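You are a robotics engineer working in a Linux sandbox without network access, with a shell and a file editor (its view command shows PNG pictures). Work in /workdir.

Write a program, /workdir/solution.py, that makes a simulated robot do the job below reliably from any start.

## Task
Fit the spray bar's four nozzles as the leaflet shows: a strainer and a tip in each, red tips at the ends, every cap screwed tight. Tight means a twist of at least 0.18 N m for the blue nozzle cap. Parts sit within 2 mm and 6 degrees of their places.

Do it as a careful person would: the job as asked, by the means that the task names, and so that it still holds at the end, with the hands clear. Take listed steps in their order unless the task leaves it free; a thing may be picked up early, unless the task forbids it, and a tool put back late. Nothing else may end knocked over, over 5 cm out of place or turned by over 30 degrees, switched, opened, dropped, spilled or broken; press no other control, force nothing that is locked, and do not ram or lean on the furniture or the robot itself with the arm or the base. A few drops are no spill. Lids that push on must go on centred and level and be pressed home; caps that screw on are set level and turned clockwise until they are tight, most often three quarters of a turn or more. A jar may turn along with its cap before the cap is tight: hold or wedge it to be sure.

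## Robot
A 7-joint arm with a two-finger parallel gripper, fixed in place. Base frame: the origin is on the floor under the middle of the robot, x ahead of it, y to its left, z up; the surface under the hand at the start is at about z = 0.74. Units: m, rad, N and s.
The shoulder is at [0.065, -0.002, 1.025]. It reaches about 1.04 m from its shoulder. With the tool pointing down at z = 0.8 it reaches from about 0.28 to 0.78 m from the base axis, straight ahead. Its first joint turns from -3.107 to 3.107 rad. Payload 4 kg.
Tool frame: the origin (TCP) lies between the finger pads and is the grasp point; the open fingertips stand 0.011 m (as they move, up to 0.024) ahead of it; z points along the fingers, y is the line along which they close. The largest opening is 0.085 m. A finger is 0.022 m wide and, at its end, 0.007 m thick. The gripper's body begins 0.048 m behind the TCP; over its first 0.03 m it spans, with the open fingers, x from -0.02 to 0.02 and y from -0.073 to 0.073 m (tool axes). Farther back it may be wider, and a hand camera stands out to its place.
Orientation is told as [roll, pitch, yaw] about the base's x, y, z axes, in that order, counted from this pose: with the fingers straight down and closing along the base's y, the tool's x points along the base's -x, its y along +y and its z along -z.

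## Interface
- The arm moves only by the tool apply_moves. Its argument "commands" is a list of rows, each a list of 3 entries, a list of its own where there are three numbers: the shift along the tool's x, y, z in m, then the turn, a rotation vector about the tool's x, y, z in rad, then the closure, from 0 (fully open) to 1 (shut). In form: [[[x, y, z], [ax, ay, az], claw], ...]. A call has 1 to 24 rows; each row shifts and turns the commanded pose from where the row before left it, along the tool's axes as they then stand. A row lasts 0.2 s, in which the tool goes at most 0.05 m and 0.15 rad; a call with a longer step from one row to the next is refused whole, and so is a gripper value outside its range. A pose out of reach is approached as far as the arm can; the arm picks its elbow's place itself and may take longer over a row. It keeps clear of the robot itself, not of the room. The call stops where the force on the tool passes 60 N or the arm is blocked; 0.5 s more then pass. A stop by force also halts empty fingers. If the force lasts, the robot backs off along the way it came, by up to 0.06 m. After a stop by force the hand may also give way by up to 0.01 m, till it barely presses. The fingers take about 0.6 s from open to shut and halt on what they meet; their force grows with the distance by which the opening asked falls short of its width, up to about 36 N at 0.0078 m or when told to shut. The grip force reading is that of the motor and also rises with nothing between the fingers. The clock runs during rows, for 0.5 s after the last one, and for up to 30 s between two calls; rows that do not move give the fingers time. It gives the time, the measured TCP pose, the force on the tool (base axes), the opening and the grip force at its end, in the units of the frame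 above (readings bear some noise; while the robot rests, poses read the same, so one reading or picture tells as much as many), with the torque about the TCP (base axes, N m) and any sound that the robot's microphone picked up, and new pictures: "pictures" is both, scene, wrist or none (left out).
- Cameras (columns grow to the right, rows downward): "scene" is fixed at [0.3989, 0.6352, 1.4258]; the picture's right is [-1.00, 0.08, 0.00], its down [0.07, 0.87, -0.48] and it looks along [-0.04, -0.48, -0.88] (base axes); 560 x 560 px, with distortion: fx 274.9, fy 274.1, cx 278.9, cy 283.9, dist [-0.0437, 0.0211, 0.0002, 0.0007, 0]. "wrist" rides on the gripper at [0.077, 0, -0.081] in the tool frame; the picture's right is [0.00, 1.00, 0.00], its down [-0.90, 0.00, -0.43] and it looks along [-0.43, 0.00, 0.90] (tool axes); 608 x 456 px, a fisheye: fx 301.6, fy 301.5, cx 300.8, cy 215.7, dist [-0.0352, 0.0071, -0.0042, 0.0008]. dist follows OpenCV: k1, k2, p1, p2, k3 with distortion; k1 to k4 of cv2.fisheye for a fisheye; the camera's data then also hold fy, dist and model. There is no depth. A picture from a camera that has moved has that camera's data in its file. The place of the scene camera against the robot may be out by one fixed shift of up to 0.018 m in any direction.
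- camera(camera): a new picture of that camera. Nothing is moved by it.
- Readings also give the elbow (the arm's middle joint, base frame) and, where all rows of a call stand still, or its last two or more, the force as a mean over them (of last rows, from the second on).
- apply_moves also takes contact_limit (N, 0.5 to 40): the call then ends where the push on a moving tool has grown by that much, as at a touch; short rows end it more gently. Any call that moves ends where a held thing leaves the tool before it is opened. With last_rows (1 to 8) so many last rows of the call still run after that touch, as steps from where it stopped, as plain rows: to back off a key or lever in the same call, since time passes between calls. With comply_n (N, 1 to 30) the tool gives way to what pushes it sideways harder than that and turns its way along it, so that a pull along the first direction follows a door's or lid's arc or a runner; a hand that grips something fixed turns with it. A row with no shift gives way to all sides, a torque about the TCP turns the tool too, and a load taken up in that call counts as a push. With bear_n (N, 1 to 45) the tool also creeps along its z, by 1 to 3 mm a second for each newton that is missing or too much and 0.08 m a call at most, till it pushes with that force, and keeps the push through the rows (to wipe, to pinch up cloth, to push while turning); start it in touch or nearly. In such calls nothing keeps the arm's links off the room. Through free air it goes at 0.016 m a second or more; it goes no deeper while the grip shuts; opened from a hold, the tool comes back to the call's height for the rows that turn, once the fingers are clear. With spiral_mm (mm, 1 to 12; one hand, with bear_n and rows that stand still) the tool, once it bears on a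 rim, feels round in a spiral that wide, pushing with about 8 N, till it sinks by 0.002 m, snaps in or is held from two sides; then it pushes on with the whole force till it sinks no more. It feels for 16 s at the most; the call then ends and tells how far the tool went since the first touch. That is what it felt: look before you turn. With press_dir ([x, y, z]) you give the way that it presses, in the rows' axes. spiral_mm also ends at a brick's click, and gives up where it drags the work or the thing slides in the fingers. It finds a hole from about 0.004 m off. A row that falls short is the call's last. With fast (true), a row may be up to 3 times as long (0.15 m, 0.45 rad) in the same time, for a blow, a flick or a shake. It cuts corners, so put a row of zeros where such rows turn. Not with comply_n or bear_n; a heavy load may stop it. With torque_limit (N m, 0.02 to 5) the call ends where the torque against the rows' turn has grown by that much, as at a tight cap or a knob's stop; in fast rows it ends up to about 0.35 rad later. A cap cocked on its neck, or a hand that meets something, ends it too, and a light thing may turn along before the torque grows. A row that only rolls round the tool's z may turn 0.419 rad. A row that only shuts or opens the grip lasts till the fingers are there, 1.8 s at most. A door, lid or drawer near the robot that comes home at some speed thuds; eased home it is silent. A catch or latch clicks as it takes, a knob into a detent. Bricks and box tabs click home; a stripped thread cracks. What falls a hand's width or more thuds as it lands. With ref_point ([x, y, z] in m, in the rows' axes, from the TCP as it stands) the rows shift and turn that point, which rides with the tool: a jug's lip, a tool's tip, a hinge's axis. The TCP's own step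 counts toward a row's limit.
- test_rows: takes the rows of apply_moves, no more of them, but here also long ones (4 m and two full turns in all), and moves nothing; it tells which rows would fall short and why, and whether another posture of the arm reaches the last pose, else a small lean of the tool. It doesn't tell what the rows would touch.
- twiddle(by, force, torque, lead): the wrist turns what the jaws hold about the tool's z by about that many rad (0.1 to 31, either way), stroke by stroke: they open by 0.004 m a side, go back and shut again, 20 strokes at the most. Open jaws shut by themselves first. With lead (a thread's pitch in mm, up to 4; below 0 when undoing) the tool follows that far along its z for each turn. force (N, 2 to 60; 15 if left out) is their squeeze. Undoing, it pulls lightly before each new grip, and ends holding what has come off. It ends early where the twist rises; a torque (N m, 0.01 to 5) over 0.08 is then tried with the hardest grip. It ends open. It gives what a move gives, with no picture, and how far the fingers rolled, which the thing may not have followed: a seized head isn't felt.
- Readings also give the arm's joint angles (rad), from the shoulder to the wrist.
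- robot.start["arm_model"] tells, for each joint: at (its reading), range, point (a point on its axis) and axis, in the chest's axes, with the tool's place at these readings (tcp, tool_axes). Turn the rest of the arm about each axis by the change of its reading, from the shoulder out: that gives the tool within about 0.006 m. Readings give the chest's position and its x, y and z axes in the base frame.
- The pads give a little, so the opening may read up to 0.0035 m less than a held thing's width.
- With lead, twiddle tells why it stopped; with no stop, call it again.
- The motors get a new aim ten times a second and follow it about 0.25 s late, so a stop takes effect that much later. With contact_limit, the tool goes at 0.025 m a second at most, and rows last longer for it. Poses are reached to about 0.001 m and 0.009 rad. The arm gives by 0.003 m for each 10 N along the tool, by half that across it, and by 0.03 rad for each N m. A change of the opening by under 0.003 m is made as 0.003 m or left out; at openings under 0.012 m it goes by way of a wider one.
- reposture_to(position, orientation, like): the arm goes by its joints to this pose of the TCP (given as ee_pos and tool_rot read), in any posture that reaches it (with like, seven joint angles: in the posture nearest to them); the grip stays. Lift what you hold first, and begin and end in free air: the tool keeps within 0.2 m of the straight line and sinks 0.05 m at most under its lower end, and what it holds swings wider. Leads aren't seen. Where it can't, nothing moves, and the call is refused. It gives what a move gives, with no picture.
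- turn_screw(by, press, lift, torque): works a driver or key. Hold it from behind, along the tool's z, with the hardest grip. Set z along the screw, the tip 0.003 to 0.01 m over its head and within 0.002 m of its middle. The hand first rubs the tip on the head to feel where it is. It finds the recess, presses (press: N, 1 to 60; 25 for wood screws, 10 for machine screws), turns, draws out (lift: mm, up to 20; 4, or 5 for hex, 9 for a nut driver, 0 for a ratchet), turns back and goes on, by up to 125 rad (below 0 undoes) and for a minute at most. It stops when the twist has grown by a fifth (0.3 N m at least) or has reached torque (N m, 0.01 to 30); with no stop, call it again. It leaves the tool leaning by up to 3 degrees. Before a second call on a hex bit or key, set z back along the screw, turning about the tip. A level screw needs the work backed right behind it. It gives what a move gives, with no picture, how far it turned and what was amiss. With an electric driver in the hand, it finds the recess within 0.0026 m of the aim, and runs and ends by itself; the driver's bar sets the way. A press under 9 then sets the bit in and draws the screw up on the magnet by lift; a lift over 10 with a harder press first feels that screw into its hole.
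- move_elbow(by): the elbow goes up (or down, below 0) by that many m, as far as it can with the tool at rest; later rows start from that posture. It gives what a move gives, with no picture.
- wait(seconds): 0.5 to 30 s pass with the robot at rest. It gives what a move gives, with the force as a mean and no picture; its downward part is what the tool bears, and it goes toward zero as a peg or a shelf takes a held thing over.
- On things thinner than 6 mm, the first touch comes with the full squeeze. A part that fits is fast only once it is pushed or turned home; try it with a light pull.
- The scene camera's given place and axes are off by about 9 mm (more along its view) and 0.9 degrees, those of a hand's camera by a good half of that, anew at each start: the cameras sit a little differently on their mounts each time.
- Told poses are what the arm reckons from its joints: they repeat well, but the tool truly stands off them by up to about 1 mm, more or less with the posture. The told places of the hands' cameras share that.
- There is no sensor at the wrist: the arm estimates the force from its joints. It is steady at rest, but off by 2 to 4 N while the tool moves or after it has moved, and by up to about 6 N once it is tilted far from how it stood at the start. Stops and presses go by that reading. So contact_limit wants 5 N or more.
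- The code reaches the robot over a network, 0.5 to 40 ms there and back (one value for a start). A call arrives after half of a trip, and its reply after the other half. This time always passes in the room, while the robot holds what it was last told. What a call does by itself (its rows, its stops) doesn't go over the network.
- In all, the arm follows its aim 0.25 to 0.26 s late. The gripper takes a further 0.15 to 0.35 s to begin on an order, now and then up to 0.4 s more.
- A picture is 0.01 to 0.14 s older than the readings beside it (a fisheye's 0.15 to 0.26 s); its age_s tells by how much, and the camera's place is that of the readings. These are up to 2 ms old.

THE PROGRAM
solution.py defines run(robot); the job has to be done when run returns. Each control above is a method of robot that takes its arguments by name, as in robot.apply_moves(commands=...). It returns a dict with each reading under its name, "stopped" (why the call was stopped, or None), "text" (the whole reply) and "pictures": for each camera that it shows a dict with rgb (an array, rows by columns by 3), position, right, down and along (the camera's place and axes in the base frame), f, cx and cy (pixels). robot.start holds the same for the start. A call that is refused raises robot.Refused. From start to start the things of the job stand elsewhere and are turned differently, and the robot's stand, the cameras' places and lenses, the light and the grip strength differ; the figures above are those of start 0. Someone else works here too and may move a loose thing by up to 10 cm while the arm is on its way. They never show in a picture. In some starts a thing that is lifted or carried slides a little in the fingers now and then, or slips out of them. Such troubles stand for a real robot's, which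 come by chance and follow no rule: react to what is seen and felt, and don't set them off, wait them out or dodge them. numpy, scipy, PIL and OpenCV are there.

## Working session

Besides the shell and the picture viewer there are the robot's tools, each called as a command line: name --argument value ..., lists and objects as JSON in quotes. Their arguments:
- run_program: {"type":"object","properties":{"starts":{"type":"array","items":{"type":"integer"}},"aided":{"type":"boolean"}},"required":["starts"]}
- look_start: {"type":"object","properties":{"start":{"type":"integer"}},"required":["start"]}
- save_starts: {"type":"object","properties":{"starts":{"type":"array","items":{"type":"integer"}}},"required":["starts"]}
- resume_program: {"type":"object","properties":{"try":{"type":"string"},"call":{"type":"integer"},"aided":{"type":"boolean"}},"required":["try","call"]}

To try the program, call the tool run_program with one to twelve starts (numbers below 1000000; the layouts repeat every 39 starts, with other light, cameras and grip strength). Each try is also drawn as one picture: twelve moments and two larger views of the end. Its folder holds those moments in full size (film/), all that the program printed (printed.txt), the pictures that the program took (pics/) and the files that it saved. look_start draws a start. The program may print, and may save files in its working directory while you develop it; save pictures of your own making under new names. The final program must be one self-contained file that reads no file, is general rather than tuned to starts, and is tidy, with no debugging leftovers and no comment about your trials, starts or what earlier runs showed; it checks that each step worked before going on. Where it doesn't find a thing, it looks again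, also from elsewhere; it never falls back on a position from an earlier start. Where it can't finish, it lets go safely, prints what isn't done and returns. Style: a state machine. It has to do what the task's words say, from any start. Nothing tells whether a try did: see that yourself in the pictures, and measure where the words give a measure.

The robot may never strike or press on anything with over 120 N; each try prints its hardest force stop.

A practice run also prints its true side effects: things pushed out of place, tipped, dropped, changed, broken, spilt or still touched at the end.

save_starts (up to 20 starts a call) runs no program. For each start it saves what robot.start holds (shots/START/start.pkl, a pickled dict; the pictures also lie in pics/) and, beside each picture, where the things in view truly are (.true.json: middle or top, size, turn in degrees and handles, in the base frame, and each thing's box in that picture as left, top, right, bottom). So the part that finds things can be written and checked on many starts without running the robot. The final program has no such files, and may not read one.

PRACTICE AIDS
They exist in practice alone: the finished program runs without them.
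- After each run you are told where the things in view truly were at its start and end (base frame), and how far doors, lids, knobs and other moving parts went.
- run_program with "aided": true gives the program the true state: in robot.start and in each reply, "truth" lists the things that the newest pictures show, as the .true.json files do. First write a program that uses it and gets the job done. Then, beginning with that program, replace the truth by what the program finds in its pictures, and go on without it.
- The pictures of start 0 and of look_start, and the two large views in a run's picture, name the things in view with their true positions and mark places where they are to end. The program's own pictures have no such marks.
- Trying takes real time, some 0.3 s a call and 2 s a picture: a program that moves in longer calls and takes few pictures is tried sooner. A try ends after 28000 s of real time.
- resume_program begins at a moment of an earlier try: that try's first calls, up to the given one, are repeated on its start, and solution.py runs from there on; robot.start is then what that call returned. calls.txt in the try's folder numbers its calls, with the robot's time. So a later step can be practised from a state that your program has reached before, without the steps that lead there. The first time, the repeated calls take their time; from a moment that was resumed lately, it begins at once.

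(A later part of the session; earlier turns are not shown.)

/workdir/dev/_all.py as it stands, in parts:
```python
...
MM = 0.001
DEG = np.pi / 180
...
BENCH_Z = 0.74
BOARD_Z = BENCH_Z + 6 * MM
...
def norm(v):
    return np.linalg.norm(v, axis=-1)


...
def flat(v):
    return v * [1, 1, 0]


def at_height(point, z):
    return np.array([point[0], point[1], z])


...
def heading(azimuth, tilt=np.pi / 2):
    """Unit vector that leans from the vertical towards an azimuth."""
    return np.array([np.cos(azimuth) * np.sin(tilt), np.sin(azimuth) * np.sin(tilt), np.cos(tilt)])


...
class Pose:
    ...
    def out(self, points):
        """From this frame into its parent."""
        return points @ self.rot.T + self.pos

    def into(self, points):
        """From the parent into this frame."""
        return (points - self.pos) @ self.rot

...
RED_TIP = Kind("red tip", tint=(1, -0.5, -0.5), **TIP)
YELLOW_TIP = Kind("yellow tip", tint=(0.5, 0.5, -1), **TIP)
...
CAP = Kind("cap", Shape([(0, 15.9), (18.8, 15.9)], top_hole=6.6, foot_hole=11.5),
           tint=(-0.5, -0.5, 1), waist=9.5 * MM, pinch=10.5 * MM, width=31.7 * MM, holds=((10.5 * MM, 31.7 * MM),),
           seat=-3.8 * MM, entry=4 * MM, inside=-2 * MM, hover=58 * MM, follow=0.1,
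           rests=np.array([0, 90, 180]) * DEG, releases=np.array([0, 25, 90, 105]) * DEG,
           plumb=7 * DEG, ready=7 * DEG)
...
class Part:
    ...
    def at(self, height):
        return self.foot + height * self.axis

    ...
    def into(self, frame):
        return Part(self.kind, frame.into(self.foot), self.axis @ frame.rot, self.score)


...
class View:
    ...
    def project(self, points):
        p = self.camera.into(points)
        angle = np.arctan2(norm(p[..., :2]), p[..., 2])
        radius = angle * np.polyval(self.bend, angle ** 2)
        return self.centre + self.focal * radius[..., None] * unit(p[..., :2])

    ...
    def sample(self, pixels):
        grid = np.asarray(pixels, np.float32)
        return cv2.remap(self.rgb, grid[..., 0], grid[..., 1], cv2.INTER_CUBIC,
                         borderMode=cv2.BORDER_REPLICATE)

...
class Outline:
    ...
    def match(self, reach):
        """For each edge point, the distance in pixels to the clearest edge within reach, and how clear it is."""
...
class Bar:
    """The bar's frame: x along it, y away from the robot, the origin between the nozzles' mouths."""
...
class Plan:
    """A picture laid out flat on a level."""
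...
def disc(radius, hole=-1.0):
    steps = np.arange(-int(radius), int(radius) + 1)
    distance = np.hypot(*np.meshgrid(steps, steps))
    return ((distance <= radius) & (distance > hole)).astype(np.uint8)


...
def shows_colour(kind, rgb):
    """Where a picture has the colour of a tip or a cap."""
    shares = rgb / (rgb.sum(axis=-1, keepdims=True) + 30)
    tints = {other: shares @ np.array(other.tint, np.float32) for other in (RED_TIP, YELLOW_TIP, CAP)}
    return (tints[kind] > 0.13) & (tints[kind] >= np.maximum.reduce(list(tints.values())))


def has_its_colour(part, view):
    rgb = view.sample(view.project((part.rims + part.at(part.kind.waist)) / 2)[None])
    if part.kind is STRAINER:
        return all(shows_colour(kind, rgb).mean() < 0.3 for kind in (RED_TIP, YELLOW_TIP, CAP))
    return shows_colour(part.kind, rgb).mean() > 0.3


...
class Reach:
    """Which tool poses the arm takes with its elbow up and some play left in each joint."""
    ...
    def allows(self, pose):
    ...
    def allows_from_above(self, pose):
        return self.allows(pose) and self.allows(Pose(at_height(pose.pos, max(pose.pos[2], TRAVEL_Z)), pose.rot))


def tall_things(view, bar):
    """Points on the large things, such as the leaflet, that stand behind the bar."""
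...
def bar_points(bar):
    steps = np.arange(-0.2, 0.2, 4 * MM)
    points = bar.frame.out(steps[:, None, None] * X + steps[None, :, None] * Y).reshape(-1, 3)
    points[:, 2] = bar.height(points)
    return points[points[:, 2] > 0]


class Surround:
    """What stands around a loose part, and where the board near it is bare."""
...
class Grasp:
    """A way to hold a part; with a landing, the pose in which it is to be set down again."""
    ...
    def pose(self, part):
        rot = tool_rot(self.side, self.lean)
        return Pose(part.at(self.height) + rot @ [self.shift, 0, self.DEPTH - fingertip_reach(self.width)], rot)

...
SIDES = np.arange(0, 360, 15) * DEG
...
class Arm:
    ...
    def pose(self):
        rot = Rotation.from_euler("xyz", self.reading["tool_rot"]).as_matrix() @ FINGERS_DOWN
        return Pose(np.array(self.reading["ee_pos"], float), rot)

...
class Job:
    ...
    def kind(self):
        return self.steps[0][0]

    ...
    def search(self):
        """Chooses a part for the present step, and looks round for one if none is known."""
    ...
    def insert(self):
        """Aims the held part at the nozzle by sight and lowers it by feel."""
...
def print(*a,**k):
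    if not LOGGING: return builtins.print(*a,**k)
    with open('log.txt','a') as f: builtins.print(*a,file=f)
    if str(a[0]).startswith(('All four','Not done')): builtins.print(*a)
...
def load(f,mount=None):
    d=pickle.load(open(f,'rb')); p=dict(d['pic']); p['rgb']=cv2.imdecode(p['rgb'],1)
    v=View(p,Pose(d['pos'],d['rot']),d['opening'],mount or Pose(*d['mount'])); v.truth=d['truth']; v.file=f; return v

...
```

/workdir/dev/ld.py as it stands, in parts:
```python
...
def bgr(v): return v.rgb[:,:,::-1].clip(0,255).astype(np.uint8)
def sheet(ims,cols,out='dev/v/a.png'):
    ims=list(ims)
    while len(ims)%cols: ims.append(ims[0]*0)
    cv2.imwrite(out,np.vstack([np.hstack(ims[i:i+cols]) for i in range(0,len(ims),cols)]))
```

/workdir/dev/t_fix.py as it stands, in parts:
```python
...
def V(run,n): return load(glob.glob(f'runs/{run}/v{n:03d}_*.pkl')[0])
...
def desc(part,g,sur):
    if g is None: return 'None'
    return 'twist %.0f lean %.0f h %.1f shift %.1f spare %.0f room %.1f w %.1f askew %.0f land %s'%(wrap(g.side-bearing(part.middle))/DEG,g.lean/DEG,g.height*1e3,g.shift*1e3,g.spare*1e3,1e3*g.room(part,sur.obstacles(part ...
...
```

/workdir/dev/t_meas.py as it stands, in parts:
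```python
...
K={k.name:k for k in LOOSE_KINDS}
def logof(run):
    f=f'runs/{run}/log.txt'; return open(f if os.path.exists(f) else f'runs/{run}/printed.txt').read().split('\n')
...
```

```bash
cd /workdir; cat src/40_bar.py src/42_parts.py src/50_arm.py
```

```text
# ---------------------------------------------------------------- the bar

class Bar:
    """The bar's frame: x along it, y away from the robot, the origin between the nozzles' mouths."""
    PITCH = 90 * MM
    MOUTHS = np.outer(np.arange(4) - 1.5, X) * PITCH

    def __init__(self, centre, azimuth):
        self.azimuth = azimuth
        self.frame = Pose(np.array(centre), turn(azimuth * Z))
        self.mouths = self.frame.out(self.MOUTHS)
        self.outward = azimuth + np.pi / 2
        self.board_z = centre[2] - (MOUTH_Z - BOARD_Z)

    def height(self, points):
        """The height of the bar, with whatever its nozzles hold, over these points."""
        along, across, _ = np.moveaxis(np.abs(self.frame.into(points)), -1, 0) / MM
        from_nozzle = np.hypot(np.abs(along - 90) - 45, across)
        return np.select([from_nozzle < 16, (along < 193) & (across < 22), (along < 152) & (across < 42)],
                         [MOUTH_Z + 22 * MM, MOUTH_Z - 23 * MM, BOARD_Z + 5 * MM], 0)

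    def on_bench(self, point):
        """Whether a point is over the stretch of bench that the kit is laid out on."""
        along, across, _ = self.frame.into(point)
        return abs(along) < 0.56 and -0.275 < across < 0.22

    def hides(self, point, eye):
        """Whether the line of sight to a point meets the bar."""
        heights = np.linspace(BOARD_Z + 15 * MM, MOUTH_Z + 22 * MM, 30)
        line = point + np.outer((heights - point[2]) / (eye[2] - point[2]), eye - point)
        return (self.height(line) >= heights).any()


class Plan:
    """A picture laid out flat on a level."""

    def __init__(self, view, centre, half, cell=MM):
        steps = np.arange(-half, half, cell)
        self.points = centre + steps[:, None, None] * Y + steps[None, :, None] * X
        pixels = view.project(self.points)
        self.rgb, self.valid = view.sample(pixels), view.sample_free(pixels)


def disc(radius, hole=-1.0):
    steps = np.arange(-int(radius), int(radius) + 1)
    distance = np.hypot(*np.meshgrid(steps, steps))
    return ((distance <= radius) & (distance > hole)).astype(np.uint8)


def is_green(rgb):
    r, g, b = np.moveaxis(rgb / (rgb.sum(axis=-1, keepdims=True) + 30), -1, 0)
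    return (g - (r + b) / 2 > 0.042) & (g - r > 0.035) & (g > b)


def board_middle(view):
    """The middle of the largest green patch that could lie on the bench within reach."""
    plan = Plan(view, at_height(view.eye, BOARD_Z), 0.6)
    green = is_green(plan.rgb) & plan.valid & (norm(flat(plan.points)) < 1.0)
    count, labels, stats, _ = cv2.connectedComponentsWithStats(green.astype(np.uint8))
    if count < 2 or stats[1:, cv2.CC_STAT_AREA].max() < 5000:
        return None
    return plan.points[labels == 1 + stats[1:, cv2.CC_STAT_AREA].argmax()].mean(axis=0)


def peaks_of(plan, merit, least):
    """The places where a map is highest, the best first."""
    merit = cv2.GaussianBlur(merit * plan.valid, (0, 0), 1.0)
    top = (merit >= cv2.dilate(merit, disc(8))) & (merit > least)
    return plan.points[top][np.argsort(-merit[top])]


def find_holes(view, centre, half, inner, outer):
    """Dark round holes (`inner` mm in radius or more) in a lighter ring (radius `outer`)."""
    plan = Plan(view, centre, half)
    grey = plan.rgb.mean(axis=2)
    ring, hole = cv2.erode(grey, disc(outer + 0.5, outer - 0.5)), cv2.dilate(grey, disc(inner))
    return peaks_of(plan, (ring - hole) / (np.abs(ring) + 20), 0.1)


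def find_bores(view, centre, half):
    return find_holes(view, at_height(centre, MOUTH_Z), half, 4, 8.5)


def bar_through(spots):
    """The bar whose four mouths lie on some of these spots, if there is one."""
    best, least = None, 5 * MM
    for first, last in permutations(spots, 2):
        span = last - first
        if abs(norm(span) / (3 * Bar.PITCH) - 1) < 0.1 and np.cross(span, first)[2] > 0:
            miss = max(norm(spots - first - span * k / 3).min() for k in (1, 2))
            if miss < least:
                best, least = Bar((first + last) / 2, bearing(span)), miss
    return best


def sight_mouths(view, bar, slack):
    """The pixels of the open mouths that a picture shows, by nozzle."""
    sights = {}
    for index, mouth in enumerate(bar.mouths):
        if norm(mouth - view.eye) > 1.6 * (view.eye[2] - mouth[2]):
            continue
        for spot in find_bores(view, mouth, slack)[:1]:
            neck = fit(Part(NECK, spot - NECK.shape.length * Z, Z), [view], (3, 2, 1.2, 1.2), (8, 8, 0.01), 1e-4)
            if neck.score > 0.35 and view.shows(neck.foot + NECK.shape.ring_points).all():
                sights[index] = view.project(neck.top)
    return sights


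def calibrate(views, sights, bar):
    """Finds how the camera sits on the hand, and the bar's place, from mouths seen in many pictures."""
    def unpack(x):
        return (Pose(NOMINAL_MOUNT.pos + x[:3] * MM, NOMINAL_MOUNT.rot @ turn(x[3:6] * DEG)),
                Bar(at_height(bar.frame.pos, MOUTH_Z) + x[6:9] * MM, bar.azimuth + x[9] * DEG))

    def misses(x):
        mount, moved = unpack(x)
        pixels = []
        for view, seen in zip(views, sights):
            view.remount(mount)
            pixels += [view.project(moved.mouths[index]) - pixel for index, pixel in seen.items()]
        return np.r_[np.ravel(pixels), x[:3] / 30, x[3:6] / 3, x[8] / 1.5]

    result = least_squares(misses, np.zeros(10), loss="soft_l1", f_scale=0.7)
    return *unpack(result.x), np.median(np.abs(misses(result.x)[:-7]))


# ---------------------------------------------------------------- loose parts

def shows_colour(kind, rgb):
    """Where a picture has the colour of a tip or a cap."""
    shares = rgb / (rgb.sum(axis=-1, keepdims=True) + 30)
    tints = {other: shares @ np.array(other.tint, np.float32) for other in (RED_TIP, YELLOW_TIP, CAP)}
    return (tints[kind] > 0.13) & (tints[kind] >= np.maximum.reduce(list(tints.values())))


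def has_its_colour(part, view):
    rgb = view.sample(view.project((part.rims + part.at(part.kind.waist)) / 2)[None])
    if part.kind is STRAINER:
        return all(shows_colour(kind, rgb).mean() < 0.3 for kind in (RED_TIP, YELLOW_TIP, CAP))
    return shows_colour(part.kind, rgb).mean() > 0.3


def patches(plan, mask, least, widest):
    """The middles of the patches with this area (mm²) at least and this width (mm) at most."""
    count, labels, stats, _ = cv2.connectedComponentsWithStats((mask & plan.valid).astype(np.uint8))
    return [plan.points[labels == label].mean(axis=0) for label in range(1, count)
            if stats[label, cv2.CC_STAT_AREA] >= least and stats[label, 2:4].max() <= widest]


def white_spots(plan):
    """Where strainers may stand or lie: small patches that are whiter than the board and their surround."""
    grey, green = plan.rgb.min(axis=2), is_green(plan.rgb)
    around = cv2.morphologyEx(grey, cv2.MORPH_OPEN, disc(10))
    board = np.median(plan.rgb[green, 1]) if green.any() else 0
    white = (grey > around + np.minimum(0.25 * around, 0.6 * (255 - around))) & (grey > min(1.15 * board, 235))
    return patches(plan, cv2.morphologyEx((white & ~green).astype(np.uint8), cv2.MORPH_CLOSE, disc(2)) > 0, 30, 45)


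def slide_over(part, view, reach):
    """Moves a part on its level, by up to `reach`, to where the picture shows its edges best."""
    outline = Outline(part, view)
    if not outline.visible:
        return Part(part.kind, part.foot, part.axis)
    steps = np.arange(0, reach * view.focal[0] / norm(part.middle - view.eye), 1.7)
    steps = np.r_[-steps[:0:-1], steps]
    shifts = np.stack(np.meshgrid(steps, steps), axis=-1).reshape(-1, 2)
    response = outline.response(shifts)
    middle = view.on_level(view.project(part.middle) + shifts[response.argmax()], part.middle[2])
    return Part(part.kind, part.foot + middle - part.middle, part.axis, response.max())


def slide_along(part, eye, view):
    """Moves a part along the line of sight from `eye` to where another picture shows its edges best."""
    outline = Outline(part, view)
    if not outline.visible:
        return part
    moves = np.outer(np.arange(-14, 18, 0.7) * MM, unit(eye - part.middle))
    response = outline.response(view.project(part.middle + moves) - view.project(part.middle))
    return Part(part.kind, part.foot + moves[response.argmax()], part.axis)


def floor_under(point, view):
    """The height of the board if its green shows round a point, else that of the bench."""
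    ring = at_height(point, BOARD_Z) + 22 * MM * np.array([heading(side) for side in np.arange(0, 360, 10) * DEG])
    return BOARD_Z if is_green(view.sample(view.project(ring)[None])).mean() > 0.25 else BENCH_Z


def identify(kind, point, views):
    """The pose of a part that best explains what these pictures show near a point of the first.
    Poses that are upside down, or do not rest on the floor, need better evidence."""
    def merit(part):
        aloft = np.clip(abs(part.lowest - floor) / MM - 1.5, 0, 6)
        return part.score - 0.06 * (part.tilt > 150 * DEG) - 0.03 * aloft

    eye, half, floor = views[0].eye, kind.shape.length / 2, floor_under(point, views[0])
    guesses = []
    for tilt in kind.rests:
        for azimuth in np.arange(0, 360, 20 if np.sin(tilt) > 0.1 else 360) * DEG:
            axis = heading(azimuth, tilt)
            z = floor + kind.shape.drop(tilt) + half * axis[2]
            middle = eye + (point - eye) * (z - eye[2]) / (point[2] - eye[2])
            guesses.append(slide_over(Part(kind, middle - half * axis, axis), views[0], 1.1 * half))
    guesses = sorted(guesses, key=lambda part: -part.score)[:6]
    if len(views) > 1:
        guesses = [slide_along(part, eye, views[1]) for part in guesses]
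    parts = [fit(part, views, (3, 2.5, 2, 1.5, 1.2), (4, 4, 4)) for part in guesses]
    identify.last = sorted(((merit(p), p) for p in parts), key=lambda x: -x[0])  #DEV
    return max(parts, key=merit)


def measure(kind, point, views, bar):
    """As `identify`, refined by how such a part can rest and by the level that it rests on."""
    part = identify(kind, point, views)
    rest = min(kind.rests, key=lambda tilt: abs(tilt - part.tilt))
    if abs(rest - part.tilt) > kind.plumb:
        return part
    sway = 1e-4 if rest == 0 else 2 * DEG
    part = fit(part.tilted(rest), views, (2, 1.2, 1.2), (4, 4, 4), sway).tilted(rest)
    level = min((bar.board_z, bar.board_z - (BOARD_Z - BENCH_Z)), key=lambda z: abs(z - part.lowest))
    if abs(level - part.lowest) < 2 * MM:
        part = fit(part.shifted(0.6 * (level - part.lowest) * Z), views, (2, 1.2), (4, 4, 0.05), sway).tilted(rest)
    return part


def sight_held(guess, view, spread=(3, 1, 3), sway=10 * DEG):
    """A part between the fingers as a picture shows it; both it and the guess are in the tool frame."""
    return fit(guess.out_of(view.tool), [view], (5, 3, 2, 1.2, 1.2), spread, sway, view.tool.rot).into(view.tool)


def spot_parts(view, bar, kinds):
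    """The loose parts of these kinds that a picture shows, roughly placed."""
    plan = Plan(view, at_height(view.eye, BOARD_Z + 12 * MM), 1.2 * (view.eye[2] - BOARD_Z))
    parts = []
    for kind in kinds:
        points = white_spots(plan) if kind is STRAINER else patches(plan, shows_colour(kind, plan.rgb), 100, 90)
        for point in points:
            if bar.on_bench(point) and not bar.hides(point, view.eye):
                part = identify(kind, point, [view])
                if part.score > 0.5 and has_its_colour(part, view):
                    parts.append(part)
                elif kind is not STRAINER:
                    parts.append(Part(kind, point - 12 * MM * Z, Z, part.score))
    return parts


# ---------------------------------------------------------------- moving

class Arm:
    """Turns poses into the robot's rows and keeps track of the pose last commanded."""

    def __init__(self, robot):
        self.robot = robot
        self.reading = robot.start
        self.aim = self.pose
        self.claw = 0.0
        self.mount = NOMINAL_MOUNT

    @property
    def pose(self):
        rot = Rotation.from_euler("xyz", self.reading["tool_rot"]).as_matrix() @ FINGERS_DOWN
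        return Pose(np.array(self.reading["ee_pos"], float), rot)

    @property
    def opening(self):
        return self.reading["width"]

    def note(self, reading):
        """Takes over the readings of a call that chose its own way."""
        self.reading = reading
        self.aim = self.pose

    def rows(self, start, goal, pace):
        poses = [start] + start.towards(goal, pace)
        return [[a.into(b.pos).tolist(), rotvec(a.rot.T @ b.rot).tolist(), self.claw] for a, b in zip(poses, poses[1:])]

    def still(self, count):
        return [[[0, 0, 0], [0, 0, 0], self.claw]] * count

    def move(self, *goals, pace=35 * MM, **options):
        """Goes straight from pose to pose; False if it was stopped on the way."""
        rows = [row for start, goal in zip((self.aim,) + goals, goals) for row in self.rows(start, goal, pace)]
        rows += self.still(1)
        for first in range(0, len(rows), 24):
            self.reading = self.robot.apply_moves(commands=rows[first:first + 24], pictures="none", **options)
            if self.reading["stopped"]:
                self.aim = self.pose
                return False
        goal, pose = goals[-1], self.pose
        self.aim = Pose(goal.pos if norm(goal.pos - pose.pos) < 1.3 * MM else pose.pos,
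                        goal.rot if norm(rotvec(goal.rot.T @ pose.rot)) < 0.6 * DEG else pose.rot)
        return True

    def settle(self, goal, tolerance=1.0 * MM):
        """Corrects the pose by the readings until it is at the goal."""
        for _ in range(5):
            if self.pose.is_near(goal, tolerance, 0.6 * DEG):
                break
            self.aim = Pose(self.pose.pos, self.aim.rot)
            self.move(goal)
        return self.pose.is_near(goal, 2 * MM, 2 * DEG)

    def unwind(self, goal):
        """Goes to a pose in the plain posture: elbow up, nothing rolled but the hand."""
        self.note(self.robot.reposture_to(
            position=goal.pos.tolist(),
            orientation=Rotation.from_matrix(goal.rot @ FINGERS_DOWN).as_euler("xyz").tolist(),
            like=[float(bearing(goal.pos)), 0.5, 0.0, 1.3, 0.0, 1.3, float(goal.twist)]))

    @property
    def is_plain(self):
        """Whether the posture is near the plain one."""
        return (np.abs(self.reading["joint angles"][2:5:2]) < [1.3, 2.0]).all()

    def lift_elbow(self):
        """Brings the elbow back up if it has drifted to one side."""
        if abs(self.reading["joint angles"][2]) > 0.8:
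            self.note(self.robot.move_elbow(by=0.3))

    def feel_down(self, radius):
        """Bears lightly straight down and feels round, `radius` mm wide, for the way in."""
        self.note(self.robot.apply_moves(commands=self.still(3), bear_n=8, spiral_mm=radius,
                                         press_dir=(-Z @ self.aim.rot).tolist(), pictures="none"))

    def screw(self, by, torque):
        """Turns what is between the fingers clockwise, by `by` at most; True if the twist rose to the torque."""
        while by > 0.5:
            self.note(self.robot.twiddle(by=by, force=30, torque=torque, lead=THREAD_PITCH / MM))
            if self.reading["stopped"]:
                return "torque asked" in self.reading["stopped"]
            by -= max(abs(self.reading["fingers rolled"]), 1.0)
        return False

    def arc(self, start, goal):
        """Poses along a straight line on which the hand turns the way that its last joint allows."""
        roll = self.reading["joint angles"][6]
        twist = roll + wrap(start.twist - roll)
        poses = []
        for share in np.linspace(0, 1, 2 + int(abs(goal.twist - twist)))[1:]:
            pos = start.pos + share * (goal.pos - start.pos)
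            fingers = unit(start.rot[:, 2] + share * (goal.rot[:, 2] - start.rot[:, 2]))
            side = bearing(pos) + twist + share * (goal.twist - twist)
            poses.append(Pose(pos, swing(-Z, fingers) @ tool_rot(side)))
        return poses

    def grip(self, opening):
        self.claw = float(np.clip(1 - opening / FULL_OPENING, 0, 1))
        self.reading = self.robot.apply_moves(commands=self.still(2), pictures="none")

    def look(self):
        self.reading = self.robot.apply_moves(commands=self.still(1), pictures="wrist")
        return self.view()

    def view(self):
        return View(self.reading["pictures"]["wrist"], self.pose, self.opening, self.mount)
```

```bash
cd /workdir; cat dev/hook.py dev/ld.py dev/sh.py; grep -n -A14 "== 957s" runs/015_start18/log.txt | cut -c1-220; grep "^   bar" runs/015_start18/log.txt
```

```text
import pickle,builtins
def print(*a,**k):
    if not LOGGING: return builtins.print(*a,**k)
    with open('log.txt','a') as f: builtins.print(*a,file=f)
    if str(a[0]).startswith(('All four','Not done')): builtins.print(*a)
LOGGING=[]
np.set_printoptions(precision=2,suppress=True,linewidth=200)
def draw(view,parts,half=60,sc=3):
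    im=cv2.resize(view.rgb[:,:,::-1].clip(0,255).astype(np.uint8),None,fx=sc,fy=sc,interpolation=cv2.INTER_CUBIC); allp=[]
    for p in parts:
        P,T,O,sil,hole=p.kind.shape.edges(p.foot,p.axis,view.eye); k=view.shows(P)&(sil|hole); uv=view.project(P); allp.append(uv)
        for q in uv[k]: cv2.circle(im,tuple(np.round((q+.5)*sc-.5).astype(int).tolist()),1,(255,0,255) if p.kind is not RED_TIP else (255,255,0),-1)
    if not half: return im
    a=np.vstack(allp); m=((a.max(0)+a.min(0))/2).astype(int); m=np.clip(m,half,[608-half,456-half])
    return im[(m[1]-half)*sc:(m[1]+half)*sc,(m[0]-half)*sc:(m[0]+half)*sc]
def show(p): return 'None' if p is None else '%s foot %s tilt %.1f az %.0f sc %.2f'%(p.kind.name,p.foot*1000,p.tilt/DEG,bearing(p.axis)/DEG,p.score)
def say(a,tag): r=a.reading; print(tag,np.array(r['ee_pos'])*1000,'F',r['wrist_force'],'T',r['torque'],'w',r['width'],r['grasp_force'],'stop:',r['stopped'],'t',r['clock'])
def brief(r): return [l for l in r['text'].split('\n') if l.split(':')[0] in('clock','ee_pos','mean force','fingers rolled','strokes','stopped') and len(l)<400]
TAG=['']; NV=[0]
_view=Arm.view
def _saving_view(self):
    v=_view(self); NV[0]+=1; p=dict(self.reading['pictures']['wrist']); p['rgb']=cv2.imencode('.png',p['rgb'])[1]
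    pickle.dump(dict(pic=p,pos=v.tool.pos,rot=v.tool.rot,opening=v.opening,mount=(self.mount.pos,self.mount.rot),truth=self.reading.get('truth'),clock=self.reading['clock']),open('v%03d_%s.pkl'%(NV[0],TAG[0]),'wb'))
    v.n=NV[0]
    return v
Arm.view=_saving_view
def load(f,mount=None):
    d=pickle.load(open(f,'rb')); p=dict(d['pic']); p['rgb']=cv2.imdecode(p['rgb'],1)
    v=View(p,Pose(d['pos'],d['rot']),d['opening'],mount or Pose(*d['mount'])); v.truth=d['truth']; v.file=f; return v

JOB=[None]
def truth_of(job):
    t=job.arm.reading.get('truth'); return (t['things'] if isinstance(t,dict) else t) or []
def log(job,tag,*a):
    if not a: TAG[0]=tag
    out=[]
    for x in a:
        if isinstance(x,Part):
            out.append(show(x))
            near=[t for t in truth_of(job) if norm(np.array(t['centre'])-x.middle)<.015 and x.kind.name.split()[-1] in t['name']]
            if near: t=near[0]; out.append('[true-est %s T%s]'%((np.array(t['centre'])-x.middle)*1000,t['tilt']))
        elif isinstance(x,Grasp): out.append('twist %.0f lean %.0f h %.1f shift %.1f spare %.0f room %.1f w %.1f %s land %s'%(wrap(x.side-bearing(job.part.middle))/DEG,x.lean/DEG,x.height*1e3,x.shift*1e3,x.spare*1e3,1e3*x.room(job.part,job.surround.obstacles(job.part.middle,job.part.lowest)),x.width*1e3,'ASKEW' if x.askew else '',x.landing and show(job.part.into(x.pose(job.part)).out_of(x.landing))))
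        else: out.append(str(x))
    print(('   ' if a else '== %.0fs c%d v%d %s '%(job.arm.reading['clock'],NC[0],NV[0],job.steps and '%s%d'%(job.kind.name,job.nozzle)))+tag,*out)
def log_held(job,view):
    pr=job.held.out_of(view.tool)
    a=fit(pr,[view],(4,3,2,1.2,1.2),(3,.5,.05),1e-4,view.tool.rot); b=fit(pr,[view],(4,3,2,1.2,1.2),(3,1,3),10*DEG,view.tool.rot)
    w=job.held.kind.waist; d=lambda p:(p.into(view.tool).at(w)-job.held.at(w))*1000
    near=[t for t in truth_of(job) if norm(np.array(t['centre'])-pr.middle)<.015 and pr.kind.name.split()[-1] in t['name']]
    print('   held v%d'%view.n,d(a),'%.2f'%a.score,'free',d(b),(b.into(view.tool).axis-job.held.axis)[:2]/DEG,'%.2f'%b.score,near and ('true',(np.array(near[0]['centre'])-pr.middle)@view.tool.rot*1000,near[0]['tilt']))
NC=[0]
class Counting:
    def __init__(s,r): s.r=r
    def __getattr__(s,n):
        f=getattr(s.r,n)
        if n in('apply_moves','twiddle','reposture_to','move_elbow','wait','camera','test_rows'):
            def g(**k):
                NC[0]+=1; r=f(**k)
                if 'sound' in r.get('text','') or 'microphone' in r.get('text',''): print('   SOUND',[l for l in r['text'].split('\n') if 'sound' in l or 'microphone' in l])
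                if n=='move_elbow': print('   elbow',r['joint angles'])
                return r
            return g
        return f
_run=run
def run(robot): LOGGING.append(1); _run(Counting(robot))
import sys,glob,os,importlib.util
sys.path.insert(0,'/workdir')
src=''.join(open(f).read() for f in sorted(glob.glob('/workdir/src/*.py')))+open('/workdir/dev/hook.py').read()
open('/workdir/dev/_all.py','w').write(src)
from _all import *
import _all
def cal(run):
    d=pickle.load(open(run+'/cal.pkl','rb')); return Pose(*d['mount']),Bar(*d['bar'])
def bgr(v): return v.rgb[:,:,::-1].clip(0,255).astype(np.uint8)
def sheet(ims,cols,out='dev/v/a.png'):
    ims=list(ims)
    while len(ims)%cols: ims.append(ims[0]*0)
    cv2.imwrite(out,np.vstack([np.hstack(ims[i:i+cols]) for i in range(0,len(ims),cols)]))
import sys; sys.path.insert(0,'dev')
from ld import *
run=sys.argv[1]; ims=[]
for n in sys.argv[2:]:
    v=load(glob.glob(f'runs/{run}/v{int(n):03d}_*.pkl')[0]); im=bgr(v).copy(); cv2.putText(im,os.path.basename(v.file)[:-4]+' w%.1f'%(v.opening*1e3),(5,20),0,.6,(0,255,255),2); ims.append(im)
sheet(ims,min(3,len(ims)))
233:== 957s c419 v84 cap2 next_step
234:== 957s c419 v84 cap3 search
235:== 957s c419 v84 cap3 inspect
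236-   measured cap foot [689.69 262.4  746.1 ] tilt 0.0 az -0 sc 0.96 [true-est [ 0.31 -0.4  -0.5 ] T0]
237-   grasp None
238-== 969s c425 v86 cap3 search
239-Setback: no cap is to be seen that the hand can take
240-== 1017s c458 v97 cap3 recover
241-== 1020s c461 v97 cap3 search
242-== 1020s c461 v97 cap3 inspect
243-   measured cap foot [689.63 262.08 746.31] tilt 0.0 az -0 sc 0.92 [true-est [ 0.37 -0.08 -0.71] T0]
244-   grasp None
245-== 1031s c467 v99 cap3 search
246-Setback: no cap is to be seen that the hand can take
247-== 1080s c500 v110 cap3 recover
248-== 1082s c503 v110 cap3 search
249-== 1082s c503 v110 cap3 inspect
   bar [452.   367.89 826.2 ] -44.96505621665039 0.14944225485366758 [4, 4, 2, 2, 3, 4, 2, 1, 3] [-4.25 -1.17 -0.77]
```

```bash
cd /workdir; cat > dev/t18.py <<'E'
import sys,time,re; sys.path.insert(0,'dev')
from t_fix import *
run='015_start18'
bar=Bar(np.array([452,367.89,826.2])*MM,-44.965*DEG)
part=Part(CAP,np.array([689.69,262.4,746.1])*MM,Z)
reach=Reach(pickle.load(open('shots/18/start.pkl','rb')))
tall=tall_things(V(run,2),bar)
fixed=np.vstack([bar_points(bar),tall])
sur=Surround(part,[V(run,85),V(run,86)],[],bar,fixed)
print('tall near',[(p*1000).round() for p in tall[norm(flat(tall-part.middle))<.08]][:10], len(tall))
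for name,fx in (('all',fixed),('bar',bar_points(bar))):
    sur.fixed=fx
    for plan in (plan_grasp,plan_righting,plan_moving):
        print(name,plan.__name__,desc(part,plan(part,sur,reach,lambda g:0),sur))
for lean in (0,12,22,32,-12):
  print(lean,[int(reach.allows(Grasp(s,lean*DEG,CAP.pinch,CAP.width).pose(part)))+int(reach.allows_from_above(Grasp(s,lean*DEG,CAP.pinch,CAP.width).pose(part))) for s in SIDES])
v=V(run,2); im=bgr(v).copy()
for p in v.project(at_height(tall[0],BENCH_Z)*0+tall*[1,1,0]+[0,0,BENCH_Z]): cv2.circle(im,tuple(int(x) for x in p),1,(255,0,255),-1)
sheet([im,bgr(V(run,85)),bgr(V(run,86))],3)
E
python dev/t18.py
```

```text
tall near [] 878
all plan_grasp twist -6 lean 0 h 10.5 shift 0.0 spare 14 room 25.0 w 31.7 askew 15 land None
all plan_righting None
all plan_moving twist 39 lean 0 h 9.4 shift 0.0 spare 10 room 25.0 w 31.8 askew 60 land cap foot [589.69 122.4  746.2 ] tilt 0.0 az 0 sc 0.00
bar plan_grasp twist -6 lean 0 h 10.5 shift 0.0 spare 14 room 25.0 w 31.7 askew 15 land None
bar plan_righting None
bar plan_moving twist 39 lean 0 h 9.4 shift 0.0 spare 10 room 25.0 w 31.8 askew 60 land cap foot [589.69 122.4  746.2 ] tilt 0.0 az 0 sc 0.00
0 [2, 2, 2, 2, 2, 2, 2, 2, 2, 2, 2, 0, 0, 0, 0, 0, 0, 2, 2, 2, 2, 2, 2, 2]
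12 [2, 2, 2, 2, 2, 2, 2, 2, 1, 1, 0, 0, 0, 0, 0, 0, 0, 0, 1, 1, 2, 2, 2, 2]
22 [2, 2, 2, 2, 2, 2, 2, 2, 1, 0, 0, 0, 0, 0, 0, 0, 0, 0, 0, 1, 2, 2, 2, 2]
32 [2, 0, 0, 2, 2, 2, 2, 2, 0, 0, 0, 0, 0, 0, 0, 0, 0, 0, 0, 0, 2, 2, 2, 2]
-12 [0, 0, 0, 0, 0, 0, 1, 1, 2, 2, 2, 0, 0, 0, 0, 0, 0, 2, 2, 2, 1, 1, 0, 0]
```

View /workdir/dev/v/a.png

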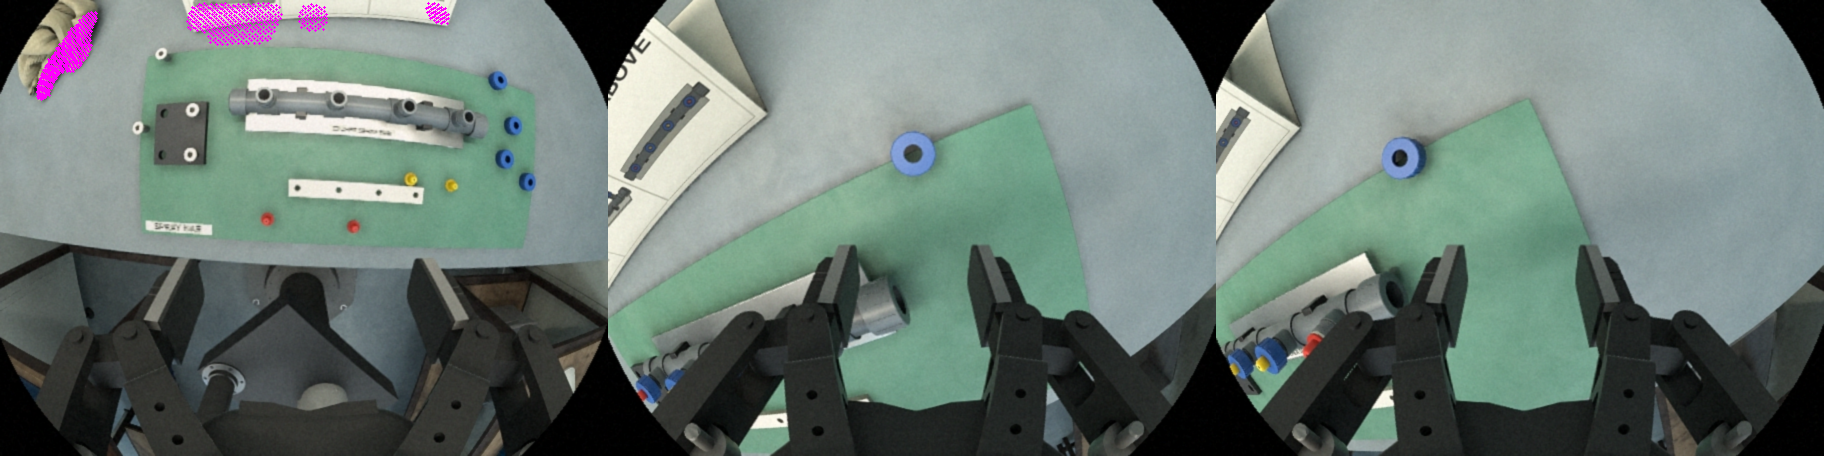

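```bash
cd /workdir; cat > dev/t18b.py <<'E'
import sys,time,re; sys.path.insert(0,'dev')
from t_fix import *
run='015_start18'
part=Part(CAP,np.array([689.69,262.4,746.1])*MM,Z)
for n in (85,86,98,99):
    v=V(run,n)
    rgb=v.sample(v.project((part.rims + part.at(part.kind.waist)) / 2)[None])
    sh=rgb/(rgb.sum(-1,keepdims=True)+30)
    print(n,has_its_colour(part,v),shows_colour(CAP,rgb).mean(),np.percentile(sh@np.array(CAP.tint),[10,30,50,70,90]),rgb[0][::20])
E
python dev/t18b.py; cat dev/t_meas.py
```

```text
85 False 0.27647058823529413 [-0.02  0.03  0.12  0.13  0.14] [[124.55 149.33 193.54]
 [127.94 154.08 204.07]
 [107.89 138.86 187.31]
 [132.64 162.33 213.91]
 [123.54 156.13 212.03]
 [124.83 152.07 208.95]
 [ 60.74  73.13  62.34]
 [ 61.31  64.51  70.37]
 [ 61.45  73.73  72.46]]
86 False 0.15294117647058825 [-0.02  0.07  0.12  0.13  0.13] [[126.65 156.6  210.63]
 [ 18.88  28.6   24.91]
 [136.82 160.26 215.04]
 [ 71.02  89.78 129.34]
 [135.01 161.15 212.95]
 [127.93 156.76 210.48]
 [ 33.03  39.99  35.89]
 [ 44.27  46.69  41.97]
 [127.39 155.12 210.63]]
98 False 0.07058823529411765 [-0.02  0.03  0.12  0.12  0.13] [[122.9  147.95 195.25]
 [124.71 147.77 192.12]
 [110.72 134.85 177.79]
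 [125.4  150.95 200.84]
 [114.94 142.46 191.01]
 [122.05 147.2  196.81]
 [ 61.68  73.22  62.17]
 [ 59.    61.08  66.11]
 [ 57.83  72.2   65.5 ]]
99 False 0.24705882352941178 [-0.02  0.07  0.13  0.13  0.13] [[120.3  147.46 199.33]
 [ 12.91  25.26  19.12]
 [127.39 152.12 205.07]
 [ 70.71  92.37 132.56]
 [127.41 151.45 203.68]
 [120.94 148.28 200.64]
 [ 25.01  34.24  30.49]
 [ 37.97  38.45  36.24]
 [124.92 149.77 202.17]]
import sys,time,re; sys.path.insert(0,'dev')
from t_fix import *
from multiprocessing import Pool
K={k.name:k for k in LOOSE_KINDS}
def logof(run):
    f=f'runs/{run}/log.txt'; return open(f if os.path.exists(f) else f'runs/{run}/printed.txt').read().split('\n')
def one(run):
    L=logof(run); out=[]
    m=re.match(r'   bar \[(.*?)\] (\S+)',[l for l in L if l.startswith('   bar')][0]); bar=Bar(np.array(m.group(1).split(),float)*MM,float(m.group(2))*DEG)
    for l in L:
        if l.startswith('=='): n=int(re.search(r' v(\d+) ',l).group(1))
        m=re.match(r'   measured (.*?) foot \[(.*?)\] tilt (\S+) az (\S+) sc (\S+) \[true-est \[(.*?)\] T(\d+)',l)
        if m:
            k=K[m.group(1)]; old=Part(k,np.array(m.group(2).split(),float)*MM,heading(float(m.group(4))*DEG,float(m.group(3))*DEG)); true=old.middle+np.array(m.group(6).split(),float)*MM; T=int(m.group(7))
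            views=[V(run,n+1),V(run,n+2)]
            near=[p for p in spot_parts(views[0],bar,[k]) if norm(flat(p.middle-true))<.04]
            if not near: out.append((run,n,k.name,T,None,0,0)); continue
            p=measure(k,min(near,key=lambda p:norm(p.middle-true)).middle,views,bar)
            right=[a for a,q in identify.last if abs(q.tilt/DEG-T)<22]; wrong=[a for a,q in identify.last if abs(q.tilt/DEG-T)>=22]
            out.append((run,n,k.name,T,round(p.tilt/DEG),round(norm(p.middle-true)*1e3,1),round(max(right+[0])-max(wrong+[0]),2)))
    return out
if __name__=='__main__':
    runs=[r.split('/')[1] for r in sorted(glob.glob('runs/'+sys.argv[1]))]
    R=[x for o in Pool(8).map(one,runs) for x in o]; print(len(R))
    for x in R:
        if x[4] is None or abs(x[4]-x[3])>8 or x[5]>2.5 or x[6]<.08 or x[3]>150: print(*x)
```

```bash
cd /workdir; cat > dev/t_col.py <<'E'
import sys,time,re; sys.path.insert(0,'dev')
from t_fix import *
from t_meas import logof,K
from multiprocessing import Pool
def one(run):
    L=logof(run); out=[]
    for l in L:
        if l.startswith('=='): n=int(re.search(r' v(\d+) ',l).group(1))
        m=re.match(r'   measured (.*?) foot \[(.*?)\] tilt (\S+) az (\S+) sc (\S+)( \[true-est \[(.*?)\] T(\d+))?',l)
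        if m:
            k=K[m.group(1)]; p=Part(k,np.array(m.group(2).split(),float)*MM,heading(float(m.group(4))*DEG,float(m.group(3))*DEG))
            v=V(run,n+1)
            rgb=v.sample(v.project((p.rims + p.at(k.waist)) / 2)[None])[0]
            sh=rgb/(rgb.sum(-1,keepdims=True)+30)
            t=[np.percentile(sh@np.array(q.tint),70) for q in (RED_TIP,YELLOW_TIP,CAP)]
            plan=Plan(v,at_height(p.middle,BOARD_Z),.15,2*MM); a=plan.rgb[plan.valid]; s=a/(a.sum(-1,keepdims=True)+30)
            bg=[np.percentile(s@np.array(q.tint),90) for q in (RED_TIP,YELLOW_TIP,CAP)]
            out.append((run,n,k.name,m.group(6) is not None,float(m.group(5)),t,bg))
    return out
if __name__=='__main__':
    runs=[r.split('/')[1] for r in sorted(glob.glob('runs/01[345]_start*'))]
    R=[x for o in Pool(8).map(one,runs) for x in o]; print(len(R))
    np.set_printoptions(precision=3)
    for k in K:
        A=[x for x in R if x[2]==k and x[3]]
        T=np.array([x[5] for x in A]); print(k,len(A)); 
        for q in (0,2,10,50,90,100): print('  ',q,np.percentile(T,q,axis=0))
    B=np.array([x[6] for x in R]); print('bg',[np.percentile(B,q,axis=0) for q in (50,90,99,100)])
    for x in R:
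        if not x[3]: print(x[:5],np.array(x[5]))
E
python dev/t_col.py
```

```text
512
strainer 195
   0 [-0.023 -0.015 -0.031]
   2 [-0.022 -0.011 -0.026]
   10 [-0.011 -0.003 -0.014]
   50 [ 0.005  0.013 -0.003]
   90 [0.029 0.04  0.011]
   100 [0.044 0.06  0.026]
red tip 101
   0 [ 0.284  0.152 -0.244]
   2 [ 0.287  0.152 -0.227]
   10 [ 0.297  0.158 -0.203]
   50 [ 0.335  0.184 -0.149]
   90 [ 0.408  0.223 -0.121]
   100 [ 0.457  0.259 -0.102]
yellow tip 88
   0 [ 0.143  0.249 -0.365]
   2 [ 0.143  0.255 -0.362]
   10 [ 0.155  0.262 -0.335]
   50 [ 0.184  0.297 -0.25 ]
   90 [ 0.23   0.373 -0.199]
   100 [ 0.26   0.404 -0.176]
cap 127
   0 [-0.17  -0.203  0.122]
   2 [-0.16  -0.181  0.125]
   10 [-0.142 -0.151  0.144]
   50 [-0.109 -0.104  0.178]
   90 [-0.077 -0.061  0.218]
   100 [-0.054 -0.024  0.294]
bg [array([-0.02 , -0.006,  0.037]), array([0.001, 0.014, 0.055]), array([0.013, 0.031, 0.066]), array([0.018, 0.033, 0.072])]
('013_start9', 61, 'strainer', False, 0.81) [ 0.12   0.229 -0.197]
```

```bash
cd /workdir; cat > dev/t_col2.py <<'E'
import sys,time,re; sys.path.insert(0,'dev')
from t_col import *
def two(run):
    out=[x for x in one(run) if x[2]=='cap' and x[3]]
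    L=logof(run)
    m=re.match(r'   bar \[(.*?)\] (\S+)',[l for l in L if l.startswith('   bar')][0]); bar=Bar(np.array(m.group(1).split(),float)*MM,float(m.group(2))*DEG)
    areas=[]; 
    for f in sorted(glob.glob(f'runs/{run}/v*_survey.pkl')):
        v=load(f); plan=Plan(v,at_height(v.eye,BOARD_Z+12*MM),1.2*(v.eye[2]-BOARD_Z)); s=plan.rgb/(plan.rgb.sum(-1,keepdims=True)+30); t=s@np.array(CAP.tint)
        loc=bar.frame.into(plan.points); ok=plan.valid&(abs(loc[...,0])<.56)&(loc[...,1]>-.22)&(loc[...,1]<.13)
        near=cv2.dilate((t>.13).astype(np.uint8),disc(12))>0
        tb=cv2.GaussianBlur(t.astype(np.float32),(0,0),1.5)
        areas.append(np.percentile(tb[ok&~near],[90,99,99.9]))
    return run,[round(x[5][2],3) for x in out],np.max(areas,axis=0)
if __name__=='__main__':
    runs=[r.split('/')[1] for r in sorted(glob.glob('runs/01[345]_start*'))]
    np.set_printoptions(precision=3)
    for r in Pool(8).map(two,runs): print(r[0],min(r[1] or [9]),max(r[1] or [9]),r[2])
E
python dev/t_col2.py
```

```text
013_start1 0.165 0.165 [0.032 0.042 0.051]
013_start13 0.142 0.159 [0.018 0.028 0.036]
013_start14 0.203 0.21 [0.061 0.072 0.08 ]
013_start17 0.202 0.202 [0.061 0.067 0.077]
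013_start2 0.182 0.182 [0.048 0.056 0.067]
013_start24 9 9 [0.037 0.043 0.053]
013_start3 0.166 0.166 [0.04  0.047 0.056]
013_start31 0.141 0.155 [0.005 0.015 0.023]
013_start36 0.183 0.267 [0.045 0.055 0.062]
013_start38 0.179 0.285 [0.039 0.045 0.051]
013_start4 0.189 0.189 [0.035 0.046 0.052]
013_start9 9 9 [0.056 0.065 0.074]
014_start0 0.179 0.203 [0.046 0.056 0.062]
014_start10 9 9 [0.046 0.058 0.064]
014_start14 0.197 0.285 [0.061 0.072 0.08 ]
014_start17 0.181 0.294 [0.061 0.067 0.078]
014_start24 0.154 0.18 [0.037 0.043 0.052]
014_start36 0.178 0.266 [0.045 0.054 0.063]
014_start38 0.164 0.286 [0.039 0.045 0.051]
014_start4 0.159 0.254 [0.035 0.045 0.052]
014_start6 0.185 0.215 [0.046 0.054 0.063]
014_start7 9 9 [0.04  0.047 0.058]
014_start8 0.143 0.169 [0.021 0.029 0.034]
014_start9 0.161 0.282 [0.056 0.064 0.076]
015_start10 0.195 0.21 [0.046 0.058 0.065]
015_start11 0.138 0.156 [0.029 0.035 0.049]
015_start12 0.177 0.2 [0.038 0.048 0.054]
015_start15 0.158 0.283 [0.034 0.042 0.052]
015_start16 0.144 0.178 [0.039 0.047 0.056]
015_start18 0.122 0.157 [0.021 0.028 0.038]
015_start19 0.141 0.172 [0.029 0.04  0.05 ]
015_start20 0.153 0.279 [0.045 0.055 0.063]
015_start21 0.131 0.18 [0.055 0.063 0.071]
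015_start22 0.183 0.291 [0.065 0.071 0.081]
015_start23 0.154 0.197 [0.059 0.067 0.077]
015_start7 0.148 0.179 [0.04  0.047 0.057]
```

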